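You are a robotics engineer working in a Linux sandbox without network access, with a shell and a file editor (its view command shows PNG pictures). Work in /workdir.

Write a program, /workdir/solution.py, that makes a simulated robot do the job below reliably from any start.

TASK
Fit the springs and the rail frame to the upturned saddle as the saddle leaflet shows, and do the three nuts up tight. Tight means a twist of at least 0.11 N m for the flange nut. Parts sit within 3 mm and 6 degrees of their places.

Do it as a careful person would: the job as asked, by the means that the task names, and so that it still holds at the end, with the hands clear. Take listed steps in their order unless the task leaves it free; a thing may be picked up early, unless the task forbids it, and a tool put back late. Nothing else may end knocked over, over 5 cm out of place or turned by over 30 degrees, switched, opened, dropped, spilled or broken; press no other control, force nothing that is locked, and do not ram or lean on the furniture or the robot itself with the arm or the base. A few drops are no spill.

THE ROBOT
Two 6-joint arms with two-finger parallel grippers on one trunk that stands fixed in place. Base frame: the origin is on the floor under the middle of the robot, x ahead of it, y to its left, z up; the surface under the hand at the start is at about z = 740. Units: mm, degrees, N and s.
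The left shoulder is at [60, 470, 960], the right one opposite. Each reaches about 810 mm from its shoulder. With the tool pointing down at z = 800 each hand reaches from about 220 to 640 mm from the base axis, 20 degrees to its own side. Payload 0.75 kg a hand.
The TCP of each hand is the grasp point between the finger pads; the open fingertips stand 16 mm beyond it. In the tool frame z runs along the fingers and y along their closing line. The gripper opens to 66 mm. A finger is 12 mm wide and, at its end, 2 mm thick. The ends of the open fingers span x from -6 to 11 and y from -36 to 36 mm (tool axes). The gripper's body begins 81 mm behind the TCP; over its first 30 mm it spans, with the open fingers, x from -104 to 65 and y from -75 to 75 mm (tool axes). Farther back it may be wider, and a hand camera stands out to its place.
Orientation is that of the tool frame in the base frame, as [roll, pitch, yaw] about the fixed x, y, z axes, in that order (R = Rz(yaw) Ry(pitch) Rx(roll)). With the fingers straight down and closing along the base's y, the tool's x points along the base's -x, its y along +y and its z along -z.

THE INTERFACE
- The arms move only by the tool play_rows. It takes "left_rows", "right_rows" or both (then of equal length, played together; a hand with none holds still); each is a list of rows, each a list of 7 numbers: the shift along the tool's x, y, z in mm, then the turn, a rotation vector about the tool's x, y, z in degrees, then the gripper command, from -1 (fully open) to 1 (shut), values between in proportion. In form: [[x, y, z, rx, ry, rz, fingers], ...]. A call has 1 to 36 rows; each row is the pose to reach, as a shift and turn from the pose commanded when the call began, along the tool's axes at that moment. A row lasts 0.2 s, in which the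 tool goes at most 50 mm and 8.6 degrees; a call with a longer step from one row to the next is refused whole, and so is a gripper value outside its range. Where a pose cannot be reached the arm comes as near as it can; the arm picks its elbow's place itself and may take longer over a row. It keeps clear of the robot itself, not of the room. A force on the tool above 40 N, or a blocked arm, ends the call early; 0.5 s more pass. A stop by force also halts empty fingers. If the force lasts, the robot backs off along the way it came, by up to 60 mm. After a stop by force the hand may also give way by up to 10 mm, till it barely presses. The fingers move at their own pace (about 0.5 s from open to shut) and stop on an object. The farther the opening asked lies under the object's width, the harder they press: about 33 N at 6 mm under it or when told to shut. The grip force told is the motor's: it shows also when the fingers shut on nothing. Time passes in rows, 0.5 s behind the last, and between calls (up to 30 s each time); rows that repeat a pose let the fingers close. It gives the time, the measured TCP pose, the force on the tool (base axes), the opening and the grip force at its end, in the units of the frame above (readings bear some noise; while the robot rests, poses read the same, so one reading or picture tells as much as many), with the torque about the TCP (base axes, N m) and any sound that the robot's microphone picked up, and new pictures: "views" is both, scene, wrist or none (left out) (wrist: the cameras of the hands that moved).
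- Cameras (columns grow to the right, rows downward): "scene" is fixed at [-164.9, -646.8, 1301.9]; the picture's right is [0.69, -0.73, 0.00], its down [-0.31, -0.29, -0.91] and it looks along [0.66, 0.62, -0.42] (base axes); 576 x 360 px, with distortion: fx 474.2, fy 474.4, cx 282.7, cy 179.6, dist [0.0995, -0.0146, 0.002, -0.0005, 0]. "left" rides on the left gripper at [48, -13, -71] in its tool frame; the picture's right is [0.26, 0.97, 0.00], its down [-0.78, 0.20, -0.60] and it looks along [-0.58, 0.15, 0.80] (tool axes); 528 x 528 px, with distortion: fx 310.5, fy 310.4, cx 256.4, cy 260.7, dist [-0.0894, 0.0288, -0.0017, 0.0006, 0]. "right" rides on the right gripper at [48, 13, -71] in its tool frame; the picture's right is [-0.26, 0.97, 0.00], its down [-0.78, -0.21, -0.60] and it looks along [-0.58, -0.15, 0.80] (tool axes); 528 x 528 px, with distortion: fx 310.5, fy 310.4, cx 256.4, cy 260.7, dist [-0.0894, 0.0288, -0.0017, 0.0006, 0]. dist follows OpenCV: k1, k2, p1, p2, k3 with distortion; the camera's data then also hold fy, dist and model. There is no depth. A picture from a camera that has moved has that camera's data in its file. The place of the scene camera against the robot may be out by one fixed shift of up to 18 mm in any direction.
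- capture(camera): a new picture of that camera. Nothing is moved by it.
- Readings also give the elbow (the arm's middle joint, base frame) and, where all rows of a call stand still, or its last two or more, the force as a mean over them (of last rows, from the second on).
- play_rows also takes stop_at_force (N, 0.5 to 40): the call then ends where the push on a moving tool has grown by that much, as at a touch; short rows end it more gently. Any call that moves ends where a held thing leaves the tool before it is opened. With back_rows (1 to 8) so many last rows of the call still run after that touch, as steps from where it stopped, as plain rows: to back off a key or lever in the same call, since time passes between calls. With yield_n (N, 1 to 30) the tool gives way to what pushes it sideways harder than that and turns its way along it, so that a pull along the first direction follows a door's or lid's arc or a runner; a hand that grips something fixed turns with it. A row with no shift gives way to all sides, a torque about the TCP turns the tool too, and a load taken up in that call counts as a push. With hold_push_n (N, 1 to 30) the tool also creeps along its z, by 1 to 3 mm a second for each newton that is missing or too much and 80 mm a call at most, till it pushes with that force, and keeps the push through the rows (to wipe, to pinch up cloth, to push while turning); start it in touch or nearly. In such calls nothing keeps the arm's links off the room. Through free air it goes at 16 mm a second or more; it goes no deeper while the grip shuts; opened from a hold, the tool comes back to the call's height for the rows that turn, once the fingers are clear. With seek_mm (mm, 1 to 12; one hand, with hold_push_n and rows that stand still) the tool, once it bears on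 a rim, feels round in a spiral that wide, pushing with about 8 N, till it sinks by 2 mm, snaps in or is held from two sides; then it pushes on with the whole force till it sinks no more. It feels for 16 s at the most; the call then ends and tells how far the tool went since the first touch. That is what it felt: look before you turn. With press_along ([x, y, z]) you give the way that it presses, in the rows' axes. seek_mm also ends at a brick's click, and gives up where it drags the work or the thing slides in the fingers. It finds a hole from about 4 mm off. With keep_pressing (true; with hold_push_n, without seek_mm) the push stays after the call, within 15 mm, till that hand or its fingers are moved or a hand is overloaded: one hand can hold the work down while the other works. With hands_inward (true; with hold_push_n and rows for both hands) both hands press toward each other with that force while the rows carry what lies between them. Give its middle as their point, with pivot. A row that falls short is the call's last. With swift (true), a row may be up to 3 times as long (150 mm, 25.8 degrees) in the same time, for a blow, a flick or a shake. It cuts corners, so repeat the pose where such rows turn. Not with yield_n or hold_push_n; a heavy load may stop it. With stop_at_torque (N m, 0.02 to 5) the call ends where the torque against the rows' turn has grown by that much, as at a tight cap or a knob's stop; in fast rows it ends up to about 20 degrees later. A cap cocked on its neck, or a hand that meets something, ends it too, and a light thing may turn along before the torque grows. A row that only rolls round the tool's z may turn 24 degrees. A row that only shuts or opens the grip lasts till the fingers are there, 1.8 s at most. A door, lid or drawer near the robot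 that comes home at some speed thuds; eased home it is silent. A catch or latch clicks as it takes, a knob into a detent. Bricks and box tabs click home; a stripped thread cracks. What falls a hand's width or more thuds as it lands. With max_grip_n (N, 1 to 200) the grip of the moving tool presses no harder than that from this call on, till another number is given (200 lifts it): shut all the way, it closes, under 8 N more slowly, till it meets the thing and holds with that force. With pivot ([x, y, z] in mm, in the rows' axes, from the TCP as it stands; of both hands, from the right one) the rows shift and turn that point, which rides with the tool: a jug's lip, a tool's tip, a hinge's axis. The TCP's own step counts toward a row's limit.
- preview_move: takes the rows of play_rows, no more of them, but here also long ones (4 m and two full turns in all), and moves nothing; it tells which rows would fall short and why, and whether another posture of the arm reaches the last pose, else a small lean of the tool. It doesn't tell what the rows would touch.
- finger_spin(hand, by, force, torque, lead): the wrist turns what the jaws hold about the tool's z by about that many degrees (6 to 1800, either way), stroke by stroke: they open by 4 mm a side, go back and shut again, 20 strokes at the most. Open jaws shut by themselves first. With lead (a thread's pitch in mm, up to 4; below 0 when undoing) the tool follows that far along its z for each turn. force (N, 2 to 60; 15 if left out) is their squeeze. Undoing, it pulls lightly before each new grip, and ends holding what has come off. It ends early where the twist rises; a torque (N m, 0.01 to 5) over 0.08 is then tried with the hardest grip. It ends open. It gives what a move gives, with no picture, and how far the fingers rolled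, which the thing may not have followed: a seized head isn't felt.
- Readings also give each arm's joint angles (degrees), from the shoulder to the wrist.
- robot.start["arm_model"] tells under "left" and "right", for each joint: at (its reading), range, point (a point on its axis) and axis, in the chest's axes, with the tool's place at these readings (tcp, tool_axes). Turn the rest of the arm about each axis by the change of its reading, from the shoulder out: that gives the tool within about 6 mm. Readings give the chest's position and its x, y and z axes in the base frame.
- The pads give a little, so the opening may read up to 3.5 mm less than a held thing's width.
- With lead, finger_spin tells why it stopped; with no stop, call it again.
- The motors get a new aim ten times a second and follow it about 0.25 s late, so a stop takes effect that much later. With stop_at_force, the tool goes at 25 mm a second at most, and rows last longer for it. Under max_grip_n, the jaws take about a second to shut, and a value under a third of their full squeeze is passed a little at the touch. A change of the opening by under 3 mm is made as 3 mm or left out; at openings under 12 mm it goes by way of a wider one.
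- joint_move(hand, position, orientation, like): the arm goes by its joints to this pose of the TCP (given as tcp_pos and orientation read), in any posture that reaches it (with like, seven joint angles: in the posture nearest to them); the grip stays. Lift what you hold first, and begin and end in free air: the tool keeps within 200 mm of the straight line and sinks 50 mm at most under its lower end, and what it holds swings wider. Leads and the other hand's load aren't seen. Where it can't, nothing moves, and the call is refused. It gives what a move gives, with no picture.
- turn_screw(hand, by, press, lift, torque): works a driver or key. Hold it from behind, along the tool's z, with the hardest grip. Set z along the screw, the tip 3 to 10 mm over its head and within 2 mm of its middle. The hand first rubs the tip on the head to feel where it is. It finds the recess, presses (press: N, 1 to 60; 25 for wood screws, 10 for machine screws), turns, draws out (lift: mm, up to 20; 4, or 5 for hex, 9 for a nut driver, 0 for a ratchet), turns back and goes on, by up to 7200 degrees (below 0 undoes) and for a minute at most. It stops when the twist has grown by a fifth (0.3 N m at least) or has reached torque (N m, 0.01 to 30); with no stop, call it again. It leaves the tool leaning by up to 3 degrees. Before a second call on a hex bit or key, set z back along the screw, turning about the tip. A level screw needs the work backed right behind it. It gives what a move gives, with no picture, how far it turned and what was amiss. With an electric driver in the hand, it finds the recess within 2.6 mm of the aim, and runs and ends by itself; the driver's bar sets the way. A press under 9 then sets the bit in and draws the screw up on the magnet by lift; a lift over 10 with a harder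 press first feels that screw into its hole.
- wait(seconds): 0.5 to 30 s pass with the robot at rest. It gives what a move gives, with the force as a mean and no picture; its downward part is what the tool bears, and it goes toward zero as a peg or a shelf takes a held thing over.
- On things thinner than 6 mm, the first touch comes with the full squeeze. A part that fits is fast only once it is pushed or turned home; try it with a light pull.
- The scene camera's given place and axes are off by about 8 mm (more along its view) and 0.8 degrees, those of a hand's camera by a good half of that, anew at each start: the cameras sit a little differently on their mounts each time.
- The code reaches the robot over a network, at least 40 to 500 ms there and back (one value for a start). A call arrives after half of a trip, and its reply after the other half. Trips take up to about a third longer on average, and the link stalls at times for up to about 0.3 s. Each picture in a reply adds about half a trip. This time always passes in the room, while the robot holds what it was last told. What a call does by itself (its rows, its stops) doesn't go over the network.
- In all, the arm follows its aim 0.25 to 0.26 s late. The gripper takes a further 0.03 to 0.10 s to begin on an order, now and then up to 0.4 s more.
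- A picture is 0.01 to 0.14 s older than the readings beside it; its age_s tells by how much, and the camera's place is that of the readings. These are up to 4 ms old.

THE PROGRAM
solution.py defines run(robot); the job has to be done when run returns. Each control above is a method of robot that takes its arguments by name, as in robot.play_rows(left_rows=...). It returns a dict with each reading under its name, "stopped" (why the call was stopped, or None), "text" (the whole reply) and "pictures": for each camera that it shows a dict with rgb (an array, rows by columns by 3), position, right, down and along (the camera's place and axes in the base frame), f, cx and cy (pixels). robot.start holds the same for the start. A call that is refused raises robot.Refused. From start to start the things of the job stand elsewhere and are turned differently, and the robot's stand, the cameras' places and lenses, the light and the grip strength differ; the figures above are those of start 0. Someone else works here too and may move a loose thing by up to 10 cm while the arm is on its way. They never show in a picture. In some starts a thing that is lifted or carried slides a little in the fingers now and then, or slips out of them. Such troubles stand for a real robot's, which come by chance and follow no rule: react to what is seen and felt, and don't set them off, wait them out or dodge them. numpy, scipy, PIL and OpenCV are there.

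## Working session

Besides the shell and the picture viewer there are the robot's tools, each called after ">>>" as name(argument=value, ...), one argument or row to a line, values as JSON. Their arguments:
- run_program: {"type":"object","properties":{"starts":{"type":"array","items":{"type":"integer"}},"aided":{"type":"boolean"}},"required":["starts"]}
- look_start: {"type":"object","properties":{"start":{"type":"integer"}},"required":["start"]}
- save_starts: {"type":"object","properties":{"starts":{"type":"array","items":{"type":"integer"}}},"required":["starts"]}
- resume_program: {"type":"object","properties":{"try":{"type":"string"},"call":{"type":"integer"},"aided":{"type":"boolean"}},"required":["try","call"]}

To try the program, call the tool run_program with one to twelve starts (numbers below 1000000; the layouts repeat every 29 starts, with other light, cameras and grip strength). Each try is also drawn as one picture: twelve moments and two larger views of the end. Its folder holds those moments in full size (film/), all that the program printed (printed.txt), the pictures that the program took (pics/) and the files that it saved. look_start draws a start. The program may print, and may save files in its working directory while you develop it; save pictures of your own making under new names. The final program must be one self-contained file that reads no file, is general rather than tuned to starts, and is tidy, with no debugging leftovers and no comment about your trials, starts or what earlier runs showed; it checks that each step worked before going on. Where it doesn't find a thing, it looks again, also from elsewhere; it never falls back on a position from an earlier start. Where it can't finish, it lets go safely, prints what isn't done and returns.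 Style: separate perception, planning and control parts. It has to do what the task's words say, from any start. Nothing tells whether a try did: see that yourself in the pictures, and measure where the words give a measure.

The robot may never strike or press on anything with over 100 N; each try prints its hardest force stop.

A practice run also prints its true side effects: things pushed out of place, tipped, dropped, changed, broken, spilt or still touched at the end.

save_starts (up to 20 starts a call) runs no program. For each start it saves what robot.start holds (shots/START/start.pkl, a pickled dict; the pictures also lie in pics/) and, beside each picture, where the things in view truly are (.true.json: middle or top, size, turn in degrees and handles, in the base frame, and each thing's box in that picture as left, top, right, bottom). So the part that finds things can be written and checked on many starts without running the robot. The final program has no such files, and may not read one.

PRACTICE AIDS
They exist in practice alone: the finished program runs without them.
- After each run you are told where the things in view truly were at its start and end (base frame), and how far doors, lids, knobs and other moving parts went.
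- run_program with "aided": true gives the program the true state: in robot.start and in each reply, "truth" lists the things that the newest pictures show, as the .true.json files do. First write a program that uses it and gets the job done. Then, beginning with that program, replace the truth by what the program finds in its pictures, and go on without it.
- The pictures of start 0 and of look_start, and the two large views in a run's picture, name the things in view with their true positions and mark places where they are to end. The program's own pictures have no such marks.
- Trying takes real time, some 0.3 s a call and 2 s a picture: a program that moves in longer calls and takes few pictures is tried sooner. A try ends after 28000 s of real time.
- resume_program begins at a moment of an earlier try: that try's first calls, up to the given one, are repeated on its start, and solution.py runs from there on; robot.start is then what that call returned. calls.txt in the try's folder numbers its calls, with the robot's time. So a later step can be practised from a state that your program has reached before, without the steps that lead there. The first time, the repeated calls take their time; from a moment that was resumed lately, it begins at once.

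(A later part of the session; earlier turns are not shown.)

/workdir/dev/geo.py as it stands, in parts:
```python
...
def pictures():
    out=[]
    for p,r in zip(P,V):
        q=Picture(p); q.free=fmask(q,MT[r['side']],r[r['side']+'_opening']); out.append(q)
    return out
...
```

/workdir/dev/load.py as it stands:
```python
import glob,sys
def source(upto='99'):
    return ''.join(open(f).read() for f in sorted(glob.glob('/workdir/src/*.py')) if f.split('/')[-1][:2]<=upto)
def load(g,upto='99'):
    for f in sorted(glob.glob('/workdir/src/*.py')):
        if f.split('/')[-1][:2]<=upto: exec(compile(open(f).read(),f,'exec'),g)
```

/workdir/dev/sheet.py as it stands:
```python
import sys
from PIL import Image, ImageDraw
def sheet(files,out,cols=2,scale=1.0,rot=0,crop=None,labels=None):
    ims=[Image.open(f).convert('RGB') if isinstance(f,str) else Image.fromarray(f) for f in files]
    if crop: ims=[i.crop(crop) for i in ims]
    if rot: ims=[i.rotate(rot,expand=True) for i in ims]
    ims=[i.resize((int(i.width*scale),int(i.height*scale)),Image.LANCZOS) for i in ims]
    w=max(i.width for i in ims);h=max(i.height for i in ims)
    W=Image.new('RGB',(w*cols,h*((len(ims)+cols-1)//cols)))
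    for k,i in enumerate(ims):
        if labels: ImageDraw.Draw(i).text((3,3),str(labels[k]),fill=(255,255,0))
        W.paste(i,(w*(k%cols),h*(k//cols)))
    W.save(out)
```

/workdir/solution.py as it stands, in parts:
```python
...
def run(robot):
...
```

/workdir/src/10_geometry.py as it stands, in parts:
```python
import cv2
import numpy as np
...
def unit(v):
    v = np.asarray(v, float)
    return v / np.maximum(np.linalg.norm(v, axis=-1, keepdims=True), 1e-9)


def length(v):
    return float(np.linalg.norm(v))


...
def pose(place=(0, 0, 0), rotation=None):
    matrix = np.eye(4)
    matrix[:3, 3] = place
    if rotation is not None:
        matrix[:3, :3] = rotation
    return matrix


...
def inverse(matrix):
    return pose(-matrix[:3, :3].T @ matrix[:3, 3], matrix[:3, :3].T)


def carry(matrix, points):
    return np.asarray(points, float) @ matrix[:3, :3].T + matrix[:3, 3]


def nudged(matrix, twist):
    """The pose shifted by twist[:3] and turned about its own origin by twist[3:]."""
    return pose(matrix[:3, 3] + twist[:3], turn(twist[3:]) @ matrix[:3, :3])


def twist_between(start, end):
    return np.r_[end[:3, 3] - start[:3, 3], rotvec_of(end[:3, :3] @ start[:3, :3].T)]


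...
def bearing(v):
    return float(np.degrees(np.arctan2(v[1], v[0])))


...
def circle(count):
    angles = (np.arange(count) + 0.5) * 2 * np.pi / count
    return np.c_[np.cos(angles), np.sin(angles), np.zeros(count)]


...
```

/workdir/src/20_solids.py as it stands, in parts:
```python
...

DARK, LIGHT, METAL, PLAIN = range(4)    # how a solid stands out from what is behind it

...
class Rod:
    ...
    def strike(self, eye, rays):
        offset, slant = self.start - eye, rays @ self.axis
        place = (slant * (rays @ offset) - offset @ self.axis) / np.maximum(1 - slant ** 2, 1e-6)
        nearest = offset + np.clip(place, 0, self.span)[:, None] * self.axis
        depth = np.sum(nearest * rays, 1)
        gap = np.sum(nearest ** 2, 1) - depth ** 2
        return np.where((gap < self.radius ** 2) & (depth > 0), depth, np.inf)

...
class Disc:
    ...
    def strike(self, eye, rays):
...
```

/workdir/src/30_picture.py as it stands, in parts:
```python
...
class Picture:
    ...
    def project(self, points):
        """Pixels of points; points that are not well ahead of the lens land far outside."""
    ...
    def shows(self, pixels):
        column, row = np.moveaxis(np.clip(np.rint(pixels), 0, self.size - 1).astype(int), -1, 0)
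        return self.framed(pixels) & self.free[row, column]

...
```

View /workdir/start0/pics/000_scene.png

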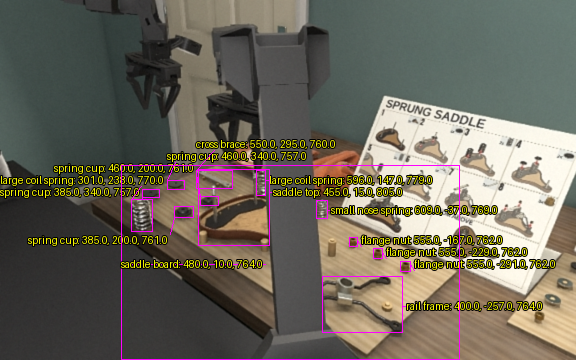

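View /workdir/tmp/a.png

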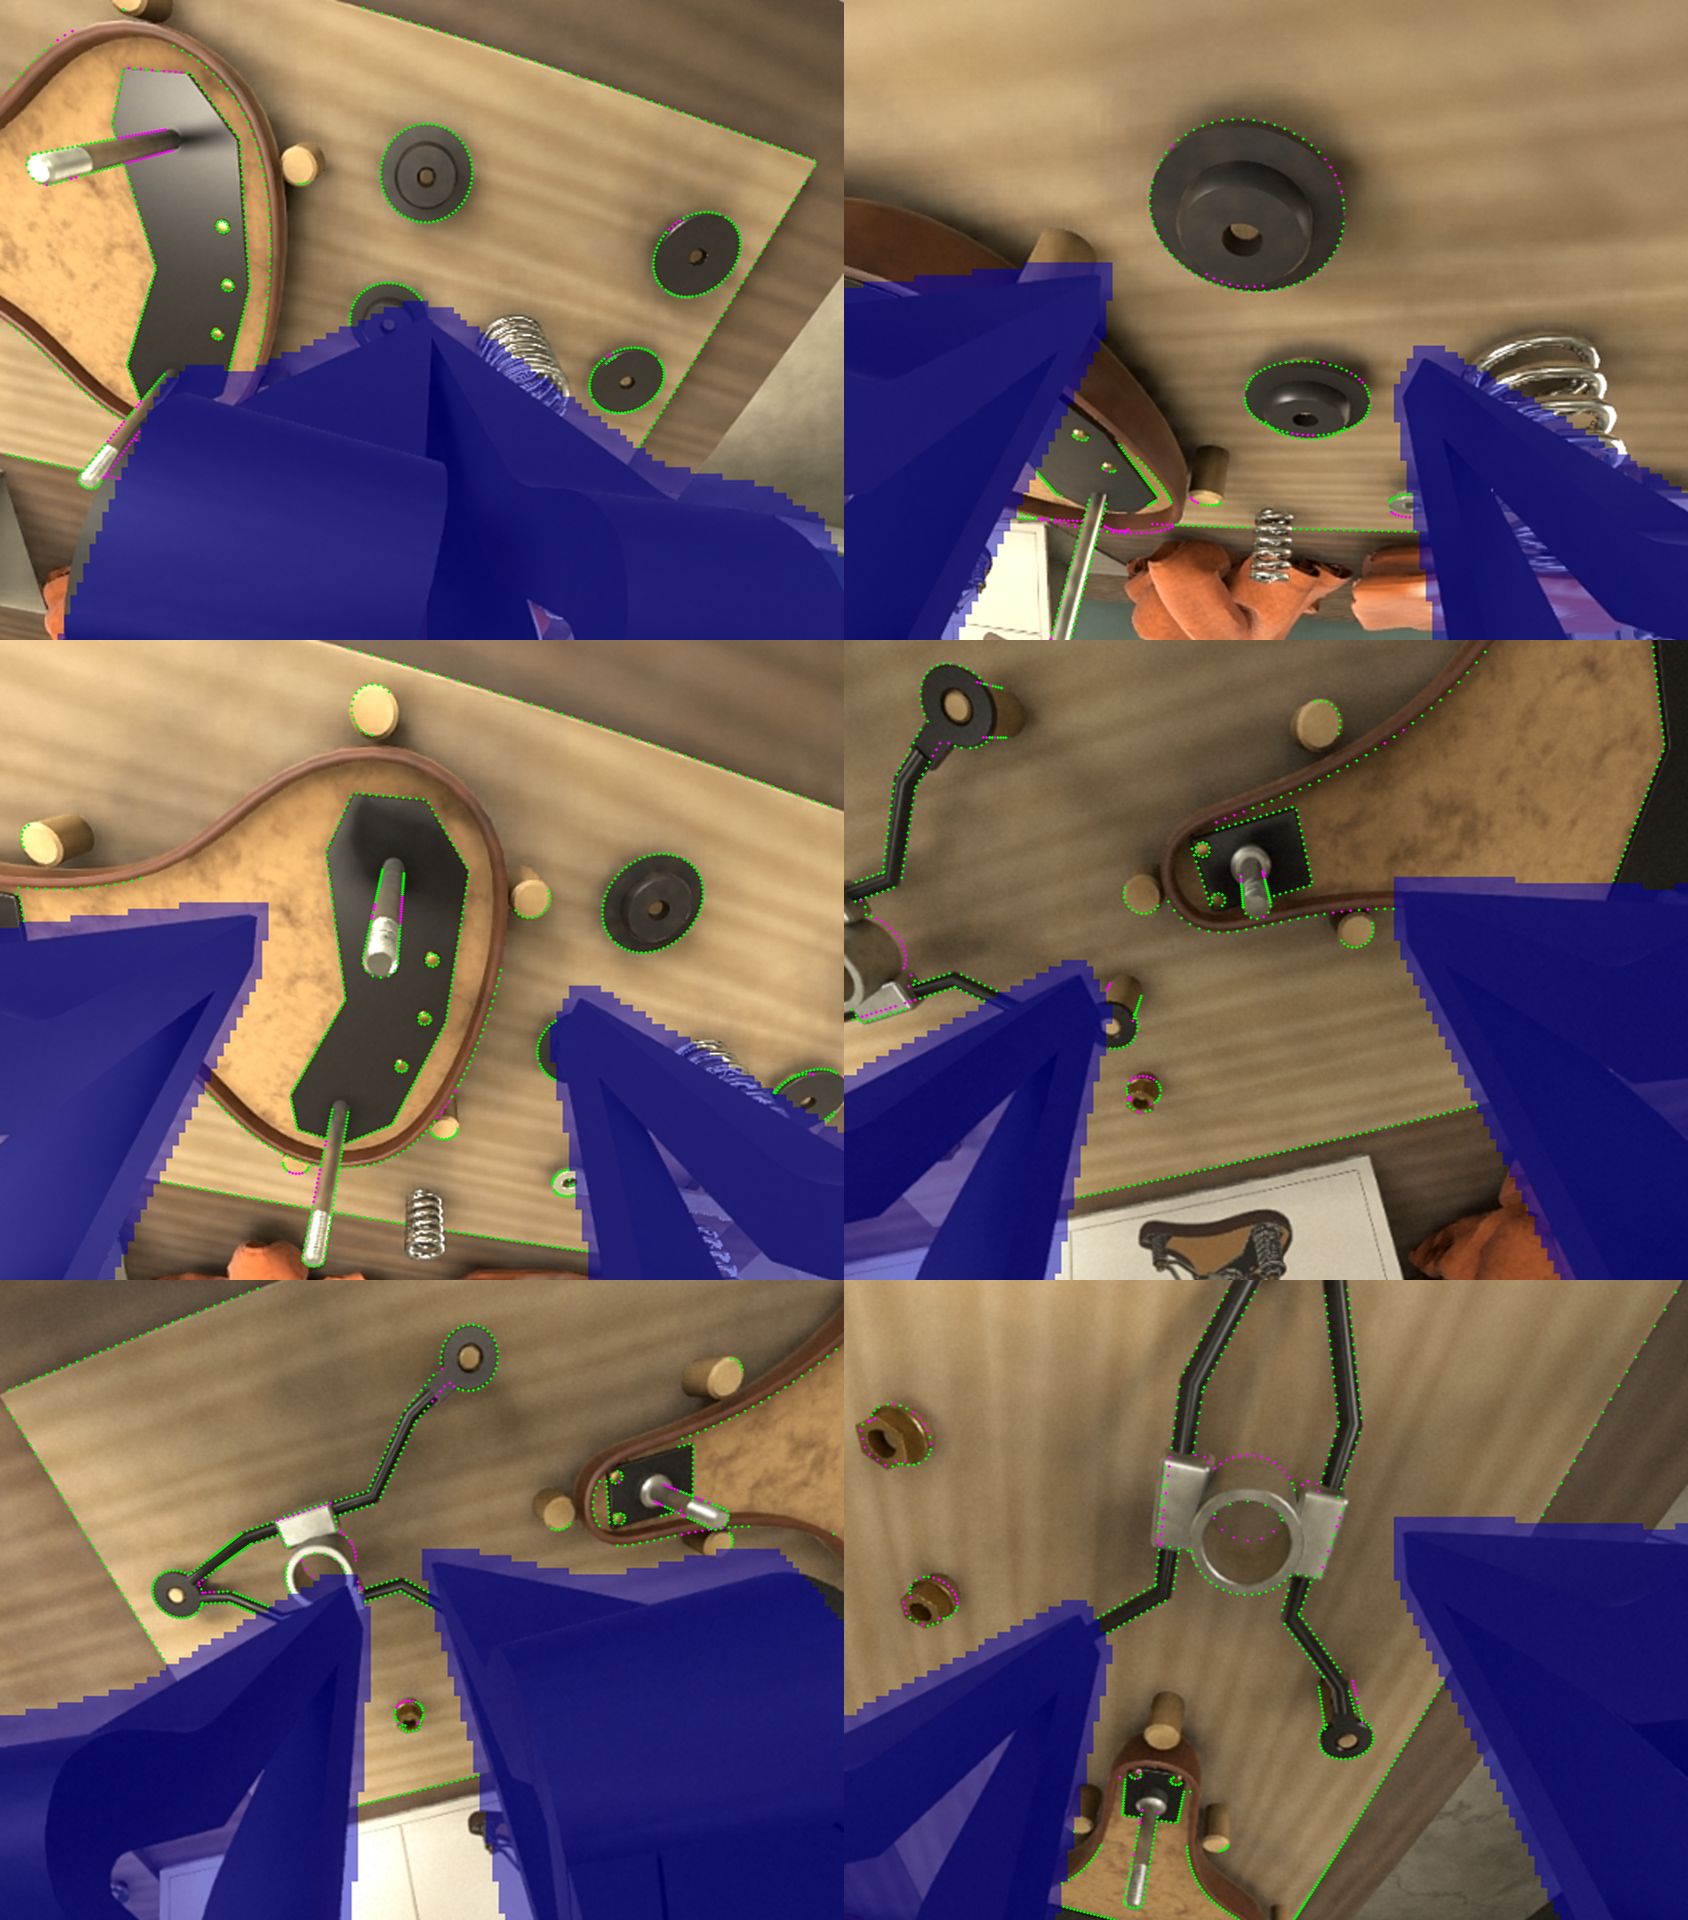

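```bash
cd /workdir; cat > tmp/v.py <<'E'
import sys; sys.path.insert(0,'/workdir/dev')
from geo import *
Rs,ts,X,G=pickle.load(open('tmp/geo1.pkl','rb'))
Ps=pictures()
for q,R,t in zip(Ps,Rs,ts): q.pose=pose(t,R)
ims=[];lab=[]
def crops(c,r,n):
    L=[]
    for i,q in enumerate(Ps):
        uv=q.project(np.array([c])+np.r_[circle(6)*r*0.7,[[0,0,r*.9],[0,0,-r*.9]]])
        if q.shows(uv).all(): L.append((length(q.eye-c),i))
    for d,i in sorted(L)[:n]:
        q=Ps[i]; u=q.project(np.array(c,float)); h=310*r*1.5/d
        s=300/(2*h); M=np.array([[s,0,150-s*u[0]],[0,s,150-s*u[1]]])
        ims.append(cv2.warpAffine(q.rgb,M,(300,300),flags=cv2.INTER_CUBIC)); lab.append(f'{i} d={d:.0f}')
crops((460,270,779),30,10); crops((600,156,769),20,5); crops((555,-229,762),10,3); crops((555,-167,762),10,2)
sheet(ims,'tmp/a.png',5,1,labels=lab)
E
python tmp/v.py
```

```text
(no output)
```

View /workdir/tmp/a.png

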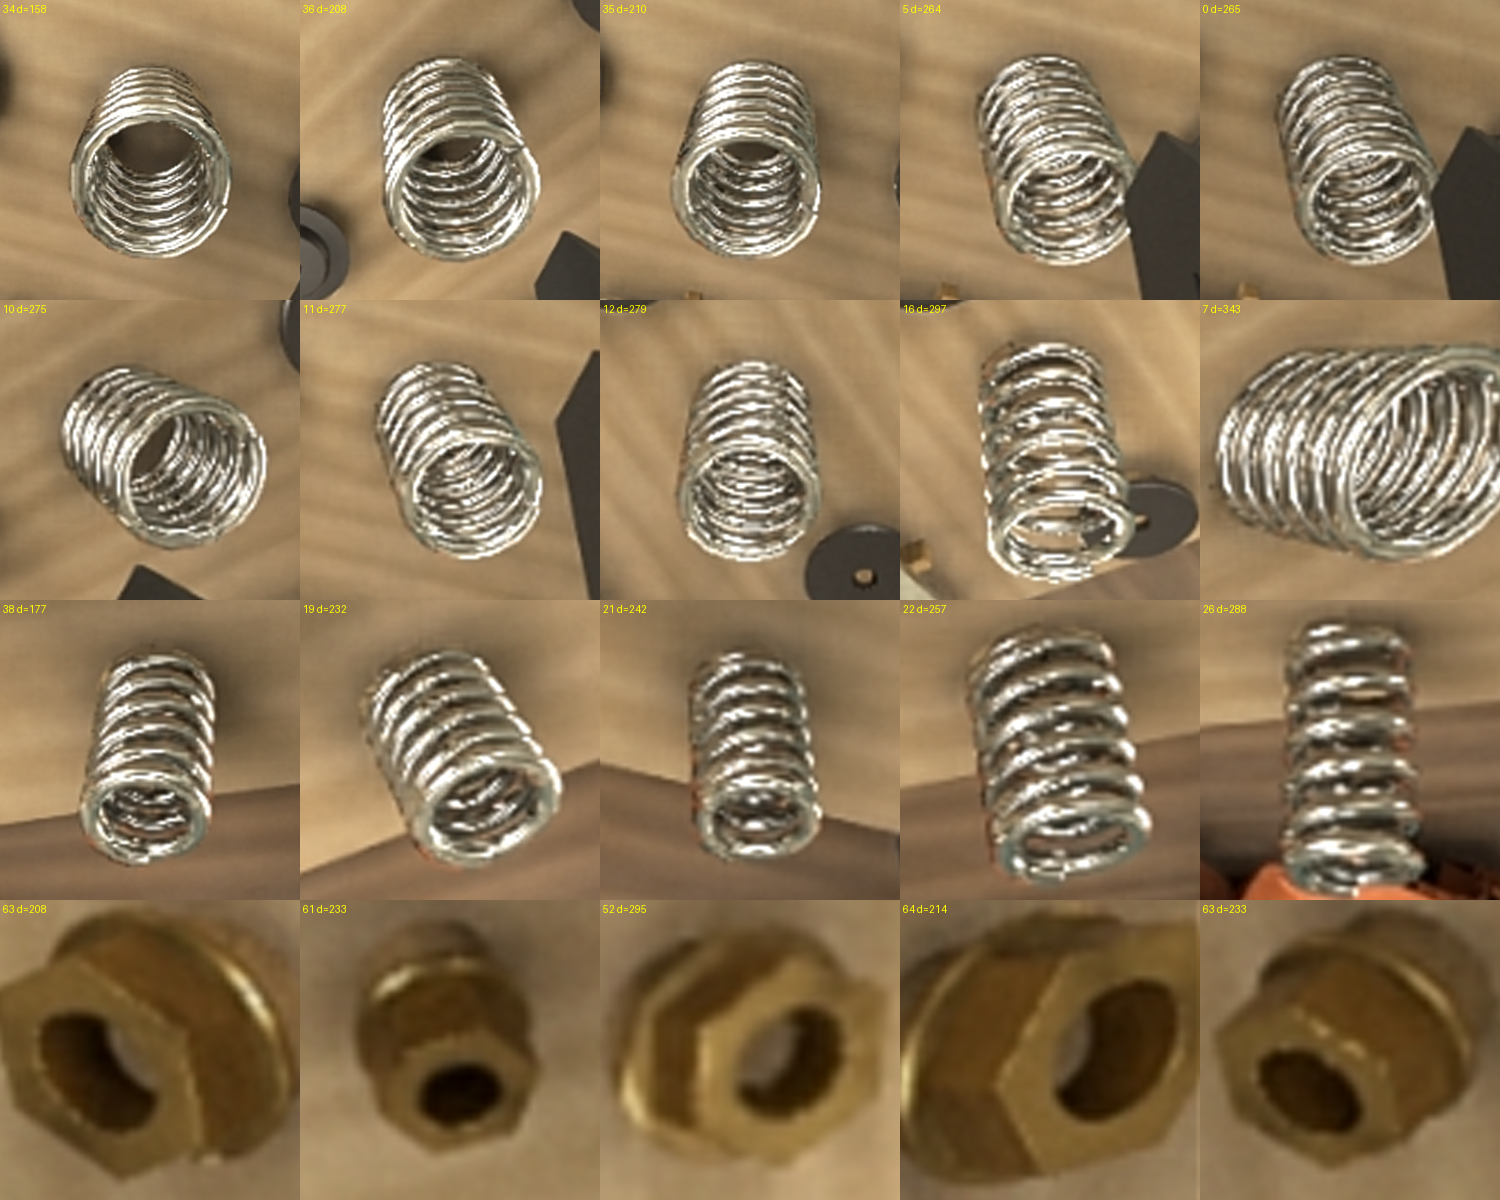

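```bash
cd /workdir; cat > tmp/v.py <<'E'
import sys; sys.path.insert(0,'/workdir/dev')
from geo import *
rgbs=[P[i]['rgb'] for i in (34,19,63)]
for k,s in [(3,'left'),(7,'left'),(25,'right')]:
    rgbs.append(pickle.load(open(f'shots/{k}/start.pkl','rb'))['pictures'][s]['rgb'])
ims=[]
for rgb in rgbs:
    r,g,b=cv2.split(cv2.GaussianBlur(rgb.astype(np.float32),(0,0),.6))
    br=.45*r+.55*g; warm=np.log((r+g+24)/(2*b+24))
    lb=np.log(br+25)
    k=cv2.getStructuringElement(cv2.MORPH_ELLIPSE,(9,9))
    fine=cv2.morphologyEx(lb,cv2.MORPH_CLOSE,k)-cv2.morphologyEx(lb,cv2.MORPH_OPEN,k)
    ow=cv2.morphologyEx(warm,cv2.MORPH_OPEN,k)
    f=lambda a,lo,hi: cv2.cvtColor(np.uint8(np.clip((a-lo)/(hi-lo),0,1)*255),cv2.COLOR_GRAY2RGB)
    ims+=[rgb,f(warm,-.1,1.1),f(ow,-.1,1.1),f(fine,0,.8)]
sheet(ims,'tmp/a.png',4,.8,crop=(0,0,528,420))
E
python tmp/v.py
```

```text
(no output)
```

View /workdir/tmp/a.png

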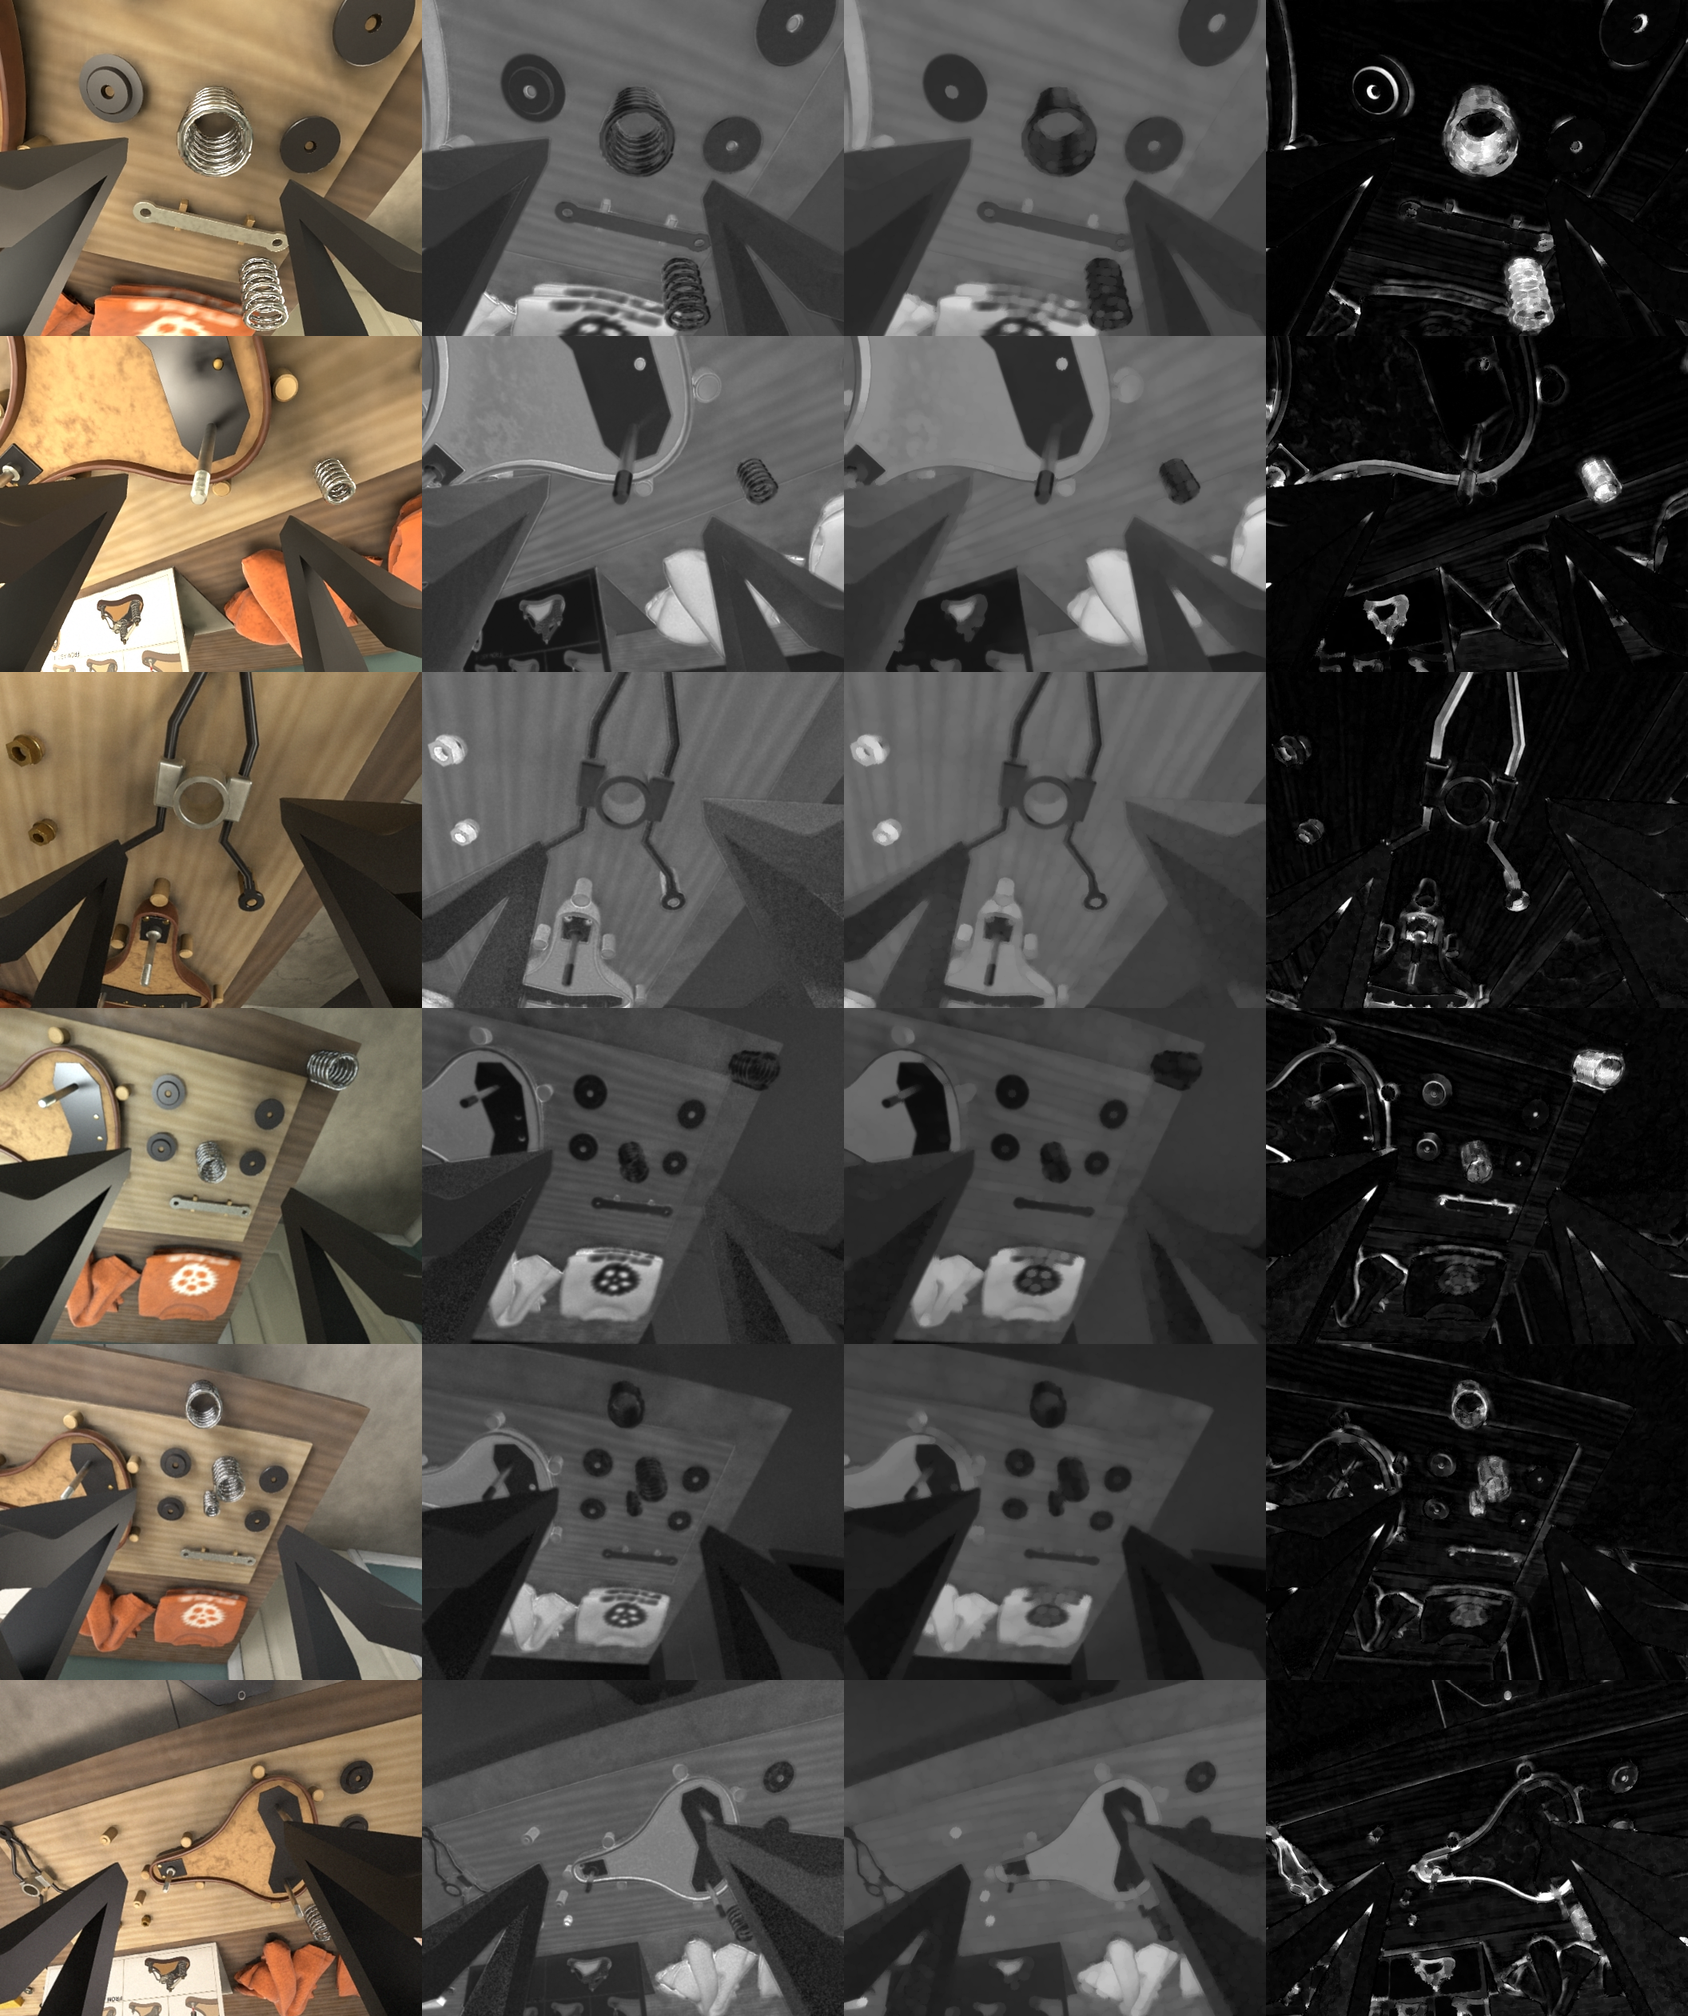

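```bash
cd /workdir; mkdir -p old && cp -r src old/src_a && python - <<'E'
import re
s=open('src/20_solids.py').read()
s=s.replace('''DARK, LIGHT, METAL, PLAIN = range(4)    # how a solid stands out from what is behind it''','''DARK, LIGHT, IRON, STEEL, BRASS, COIL, PLAIN = range(7)    # how a solid stands out from what is behind it''')
open('src/20_solids.py','w').write(s)
E
cat > src/30_picture.py <<'E'
class Body:
    """Solids that move as one. Its pose is None while its place is unknown."""

    def __init__(self, solids, where=None):
        self.solids, self.pose = solids, where

    def outline(self, eye):
        local = carry(inverse(self.pose), eye)
        pieces = [solid.outline(local) for solid in self.solids]
        looks = np.repeat([solid.look for solid in self.solids], [len(points) for points, _ in pieces])
        points, normals = (np.concatenate(column) for column in zip(*pieces))
        return carry(self.pose, points), normals @ self.pose[:3, :3].T, looks

    def strikes(self, eye, rays):
        local, turned = carry(inverse(self.pose), eye), rays @ self.pose[:3, :3]
        return [(solid.look, solid.strike(local, turned)) for solid in self.solids]

    def surface(self):
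        points, radii = (np.concatenate(column) for column in zip(*(solid.surface() for solid in self.solids)))
        return carry(self.pose, points), radii

    def at(self, where):
        return Body(self.solids, where)


# ======================================================================================
# Perception: pictures, their edges, and poses fitted to the edges
# ======================================================================================


class Picture:
    """A hand camera's picture. Its pose (x right, y down, z along the view) is set from outside."""

    def __init__(self, data):
        self.size = np.array(np.shape(data["rgb"])[1::-1])
        self.focal = np.array([data["f"], data.get("fy", data["f"])], float)
        self.centre = np.array([data["cx"], data["cy"]], float)
        self.dist = np.array(data.get("dist", np.zeros(5)), float)
        self.pose = np.eye(4)
        self.free = np.ones(self.size[::-1], bool)      # where the fingers are not
        red, green, blue = cv2.split(cv2.GaussianBlur(np.asarray(data["rgb"], np.float32), (0, 0), 0.6))
        self.bright, self.blue = (red + green) / 2 + 12, blue + 12

    @property
    def eye(self):
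        return self.pose[:3, 3]

    @cached_property
    def warm(self):
        """High on brass, middling on wood and leather, low on iron and steel, in light and shade alike."""
        return np.log(self.bright / self.blue)

    def coil_layers(self, width):
        """With gaps of that many pixels closed: the warmth, and the depth of the fine pattern."""
        brush = cv2.getStructuringElement(cv2.MORPH_ELLIPSE, (int(width) | 1,) * 2)
        level = np.log(self.bright + 12)
        pattern = cv2.morphologyEx(level, cv2.MORPH_CLOSE, brush) - cv2.morphologyEx(level, cv2.MORPH_OPEN, brush)
        return cv2.morphologyEx(self.warm, cv2.MORPH_OPEN, brush), pattern

    def project(self, points):
        """Pixels of points; points that are not well ahead of the lens land far outside."""
        local = (np.asarray(points, float) - self.eye) @ self.pose[:3, :3]
        depth = np.maximum(local[..., 2], 1e-3)
        x, y = local[..., 0] / depth, local[..., 1] / depth
        r2 = x * x + y * y
        ahead = r2 < 2.6
        x, y, r2 = np.where(ahead, x, 0), np.where(ahead, y, 0), np.where(ahead, r2, 0)
        k1, k2, p1, p2, k3 = self.dist
        gain = 1 + r2 * (k1 + r2 * (k2 + r2 * k3))
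        bent = np.stack([x * gain + 2 * p1 * x * y + p2 * (r2 + 2 * x * x),
                         y * gain + 2 * p2 * x * y + p1 * (r2 + 2 * y * y)], -1)
        return np.where(ahead[..., None], bent * self.focal + self.centre, -1e4)

    def rays(self, pixels):
        matrix = np.array([[self.focal[0], 0, self.centre[0]], [0, self.focal[1], self.centre[1]], [0, 0, 1]])
        flat = cv2.undistortPointsIter(np.asarray(pixels, float).reshape(-1, 1, 2), matrix, self.dist,
                                       None, None, (cv2.TERM_CRITERIA_COUNT, 12, 0)).reshape(-1, 2)
        return unit(np.c_[flat, np.ones(len(flat))]) @ self.pose[:3, :3].T

    def framed(self, pixels, border=4):
        return np.all((pixels >= border) & (pixels < self.size - 1 - border), -1)

    def shows(self, pixels):
        column, row = np.moveaxis(np.clip(np.rint(pixels), 0, self.size - 1).astype(int), -1, 0)
        return self.framed(pixels) & self.free[row, column]

    @staticmethod
    def sample(layer, pixels):
        pixels = pixels.astype(np.float32)
        return cv2.remap(layer, pixels[..., 0], pixels[..., 1], cv2.INTER_LINEAR, borderMode=cv2.BORDER_REPLICATE)

    def edge_strength(self, pixels, looks, coil_gap):
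        """Along each row of pixels (half a pixel apart, going outward): how much it looks like that edge."""
        def slope(layer, relative):
            values = self.sample(layer, pixels)
            return (values[:, 2:] - values[:, :-2]) / (cv2.blur(values, (21, 1))[:, 1:-1] + 8 if relative else 1)

        rise = slope(self.bright, True)
        warming = rise - slope(self.blue, True)
        contrast = 0.3 * np.abs(rise)
        coil = rise
        if np.any(looks == COIL):
            warmth, pattern = self.coil_layers(coil_gap)
            coil = slope(warmth, False) - 0.3 * slope(pattern, False)
        return np.choose(looks[:, None], [rise, -rise, warming + 0.4 * rise + 0.5 * contrast,
                                          1.3 * warming + contrast * np.clip(1 + 40 * warming, 0, 1),
                                          -1.3 * warming + contrast * np.clip(1 - 40 * warming, 0, 1),
                                          coil, np.abs(rise)])


class Edges:
    """Outline points in one picture, each with the edges found across it."""

    CANDIDATES, FAINTEST, CLEAR = 3, 0.02, 0.07

    def __init__(self, picture, points, normals, looks):
        self.picture, self.points, self.normals, self.looks = picture, points, normals, looks
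        self.pixels = picture.project(points)
        across = (picture.project(points + 0.05 * normals) - self.pixels) / 0.05
        self.scale = np.maximum(np.linalg.norm(across, axis=1), 1e-3)
        self.across = across / self.scale[:, None]

    def search(self, reach):
        """The offsets of the strongest edges within reach (pixels), and the trust in each."""
        if not len(self.points):
            return np.zeros((2, 0, self.CANDIDATES))
        steps = np.arange(-2 * reach - 8, 2 * reach + 9) / 2
        coils = self.scale[self.looks == COIL]
        strength = self.picture.edge_strength(self.pixels[:, None] + steps[:, None] * self.across[:, None],
                                              self.looks, np.clip(5 * np.median(coils), 5, 21) if len(coils) else 0)
        strength = cv2.GaussianBlur(strength, (5, 1), 1.0)[:, 6:-6]
        before, here, after = strength[:, :-2], strength[:, 1:-1], strength[:, 2:]
        peaks = np.where((here >= before) & (here > after) & (here > self.FAINTEST), here, 0)
        places = steps[8:-8] + 0.25 * (after - before) / np.maximum(2 * here - before - after, 1e-9)
        best = np.argsort(-peaks, axis=1)[:, :self.CANDIDATES]
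        strengths = np.take_along_axis(peaks, best, 1)
        trust = np.minimum(strengths / self.CLEAR, 1) * np.sqrt(strengths / np.maximum(strengths[:, :1], 1e-6))
        return np.where(strengths > 0, np.take_along_axis(places, best, 1), 1e3), trust

    def slopes(self, centre):
        """Pixels that the outline moves per mm of shift and per degree of turn about centre."""
        return self.scale[:, None] * np.c_[self.normals, np.radians(np.cross(self.points - centre, self.normals))]


def clear_edges(picture, bodies, others):
    """The bodies' outlines where they are in the picture, unhidden and not inside their own body."""
    outlines = [body.outline(picture.eye) for body in bodies]
    owners = np.repeat(np.arange(len(bodies)), [len(outline[0]) for outline in outlines])
    points, normals, looks = (np.concatenate(column) for column in zip(*outlines))
    keep = np.flatnonzero(picture.shows(picture.project(points)))
    depth = np.linalg.norm(points[keep] - picture.eye, axis=1)
    beside = points[keep] + normals[keep] * (0.7 + 2.0 * depth / picture.focal[0])[:, None]
    rays, clear = unit(beside - picture.eye), np.ones(len(keep), bool)
    for index, body in enumerate(list(bodies) + list(others)):
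        for look, struck in body.strikes(picture.eye, rays):
            alike = (looks[keep] == look) & (look != LIGHT) & ((owners[keep] == index) | (look == COIL))
            clear &= (struck > depth - 0.5) & ~(alike & np.isfinite(struck))
    keep = keep[clear]
    return Edges(picture, points[keep], normals[keep], looks[keep])


class Fit:
    """The pose near `start` whose outlines lie best on edges.

    sight(pose) gives pairs of Edges and their slopes; the columns of `spread` are one-sigma twists.
    share: the part of the outline that lies on an edge; count: its points; covariance: of the twist.
    """

    GUESSES, POINT_WEIGHT = 500, 0.7

    def __init__(self, sight, start, spread):
        self.sight, self.start, self.spread = sight, start, spread
        self.steps, self.information = np.zeros(spread.shape[1]), np.eye(spread.shape[1])
        self.share, self.count = 0.0, 0
        reach = self._look(None)
        if reach > 5:
            self._search(reach)
            self._look(5)
        for tolerances in ((3.0, 2.0, 1.5), (1.2, 1.0, 1.0)):
            if self.count:
                self.steps = self._descend(self.steps, tolerances)
                self._look(4)
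        if self.count:
            self.steps = self._descend(self.steps, (1.0, 1.0))
            self.share = float(np.mean(self._match(self.steps[None], 1.5)[1]))
        self.pose = nudged(start, spread @ self.steps)
        self.covariance = spread @ np.linalg.inv(self.information) @ spread.T
        self.support = self.share * self.count

    def _look(self, reach):
        self.origin = self.steps
        views = self.sight(nudged(self.start, self.spread @ self.steps))
        self.slopes = np.concatenate([slopes for _, slopes in views]) @ self.spread
        self.count = len(self.slopes)
        if not self.count:
            return 0
        reach = reach or int(np.clip(2.5 * np.percentile(np.linalg.norm(self.slopes, axis=1), 85) + 1, 4, 40))
        self.offsets, self.trust = np.concatenate([edges.search(reach) for edges, _ in views], 1)
        return reach

    def _match(self, steps, tolerance, every=1):
        misses = self.offsets[::every] - ((steps - self.origin) @ self.slopes[::every].T)[..., None]
        weights = self.trust[::every] / (1 + (misses / tolerance) ** 2) ** 2
        best = np.argmax(weights, -1)[..., None]
        return np.take_along_axis(misses, best, -1)[..., 0], np.take_along_axis(weights, best, -1)[..., 0]

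    def _descend(self, steps, tolerances):
        for tolerance in tolerances:
            misses, weights = (row[0] for row in self._match(steps[None], tolerance))
            weights = weights * self.POINT_WEIGHT / tolerance ** 2
            self.information = np.eye(len(steps)) + self.slopes.T @ (self.slopes * weights[:, None])
            steps = steps + np.linalg.solve(self.information, self.slopes.T @ (weights * misses) - steps)
        return steps

    def _search(self, reach):
        guesses = np.random.default_rng(0).normal(0, 1.15, (self.GUESSES, len(self.steps)))
        guesses[0] = 0
        wide = 1.5 + reach / 6
        scores = self._match(guesses, wide, 1 + self.count // 250)[1].sum(1)
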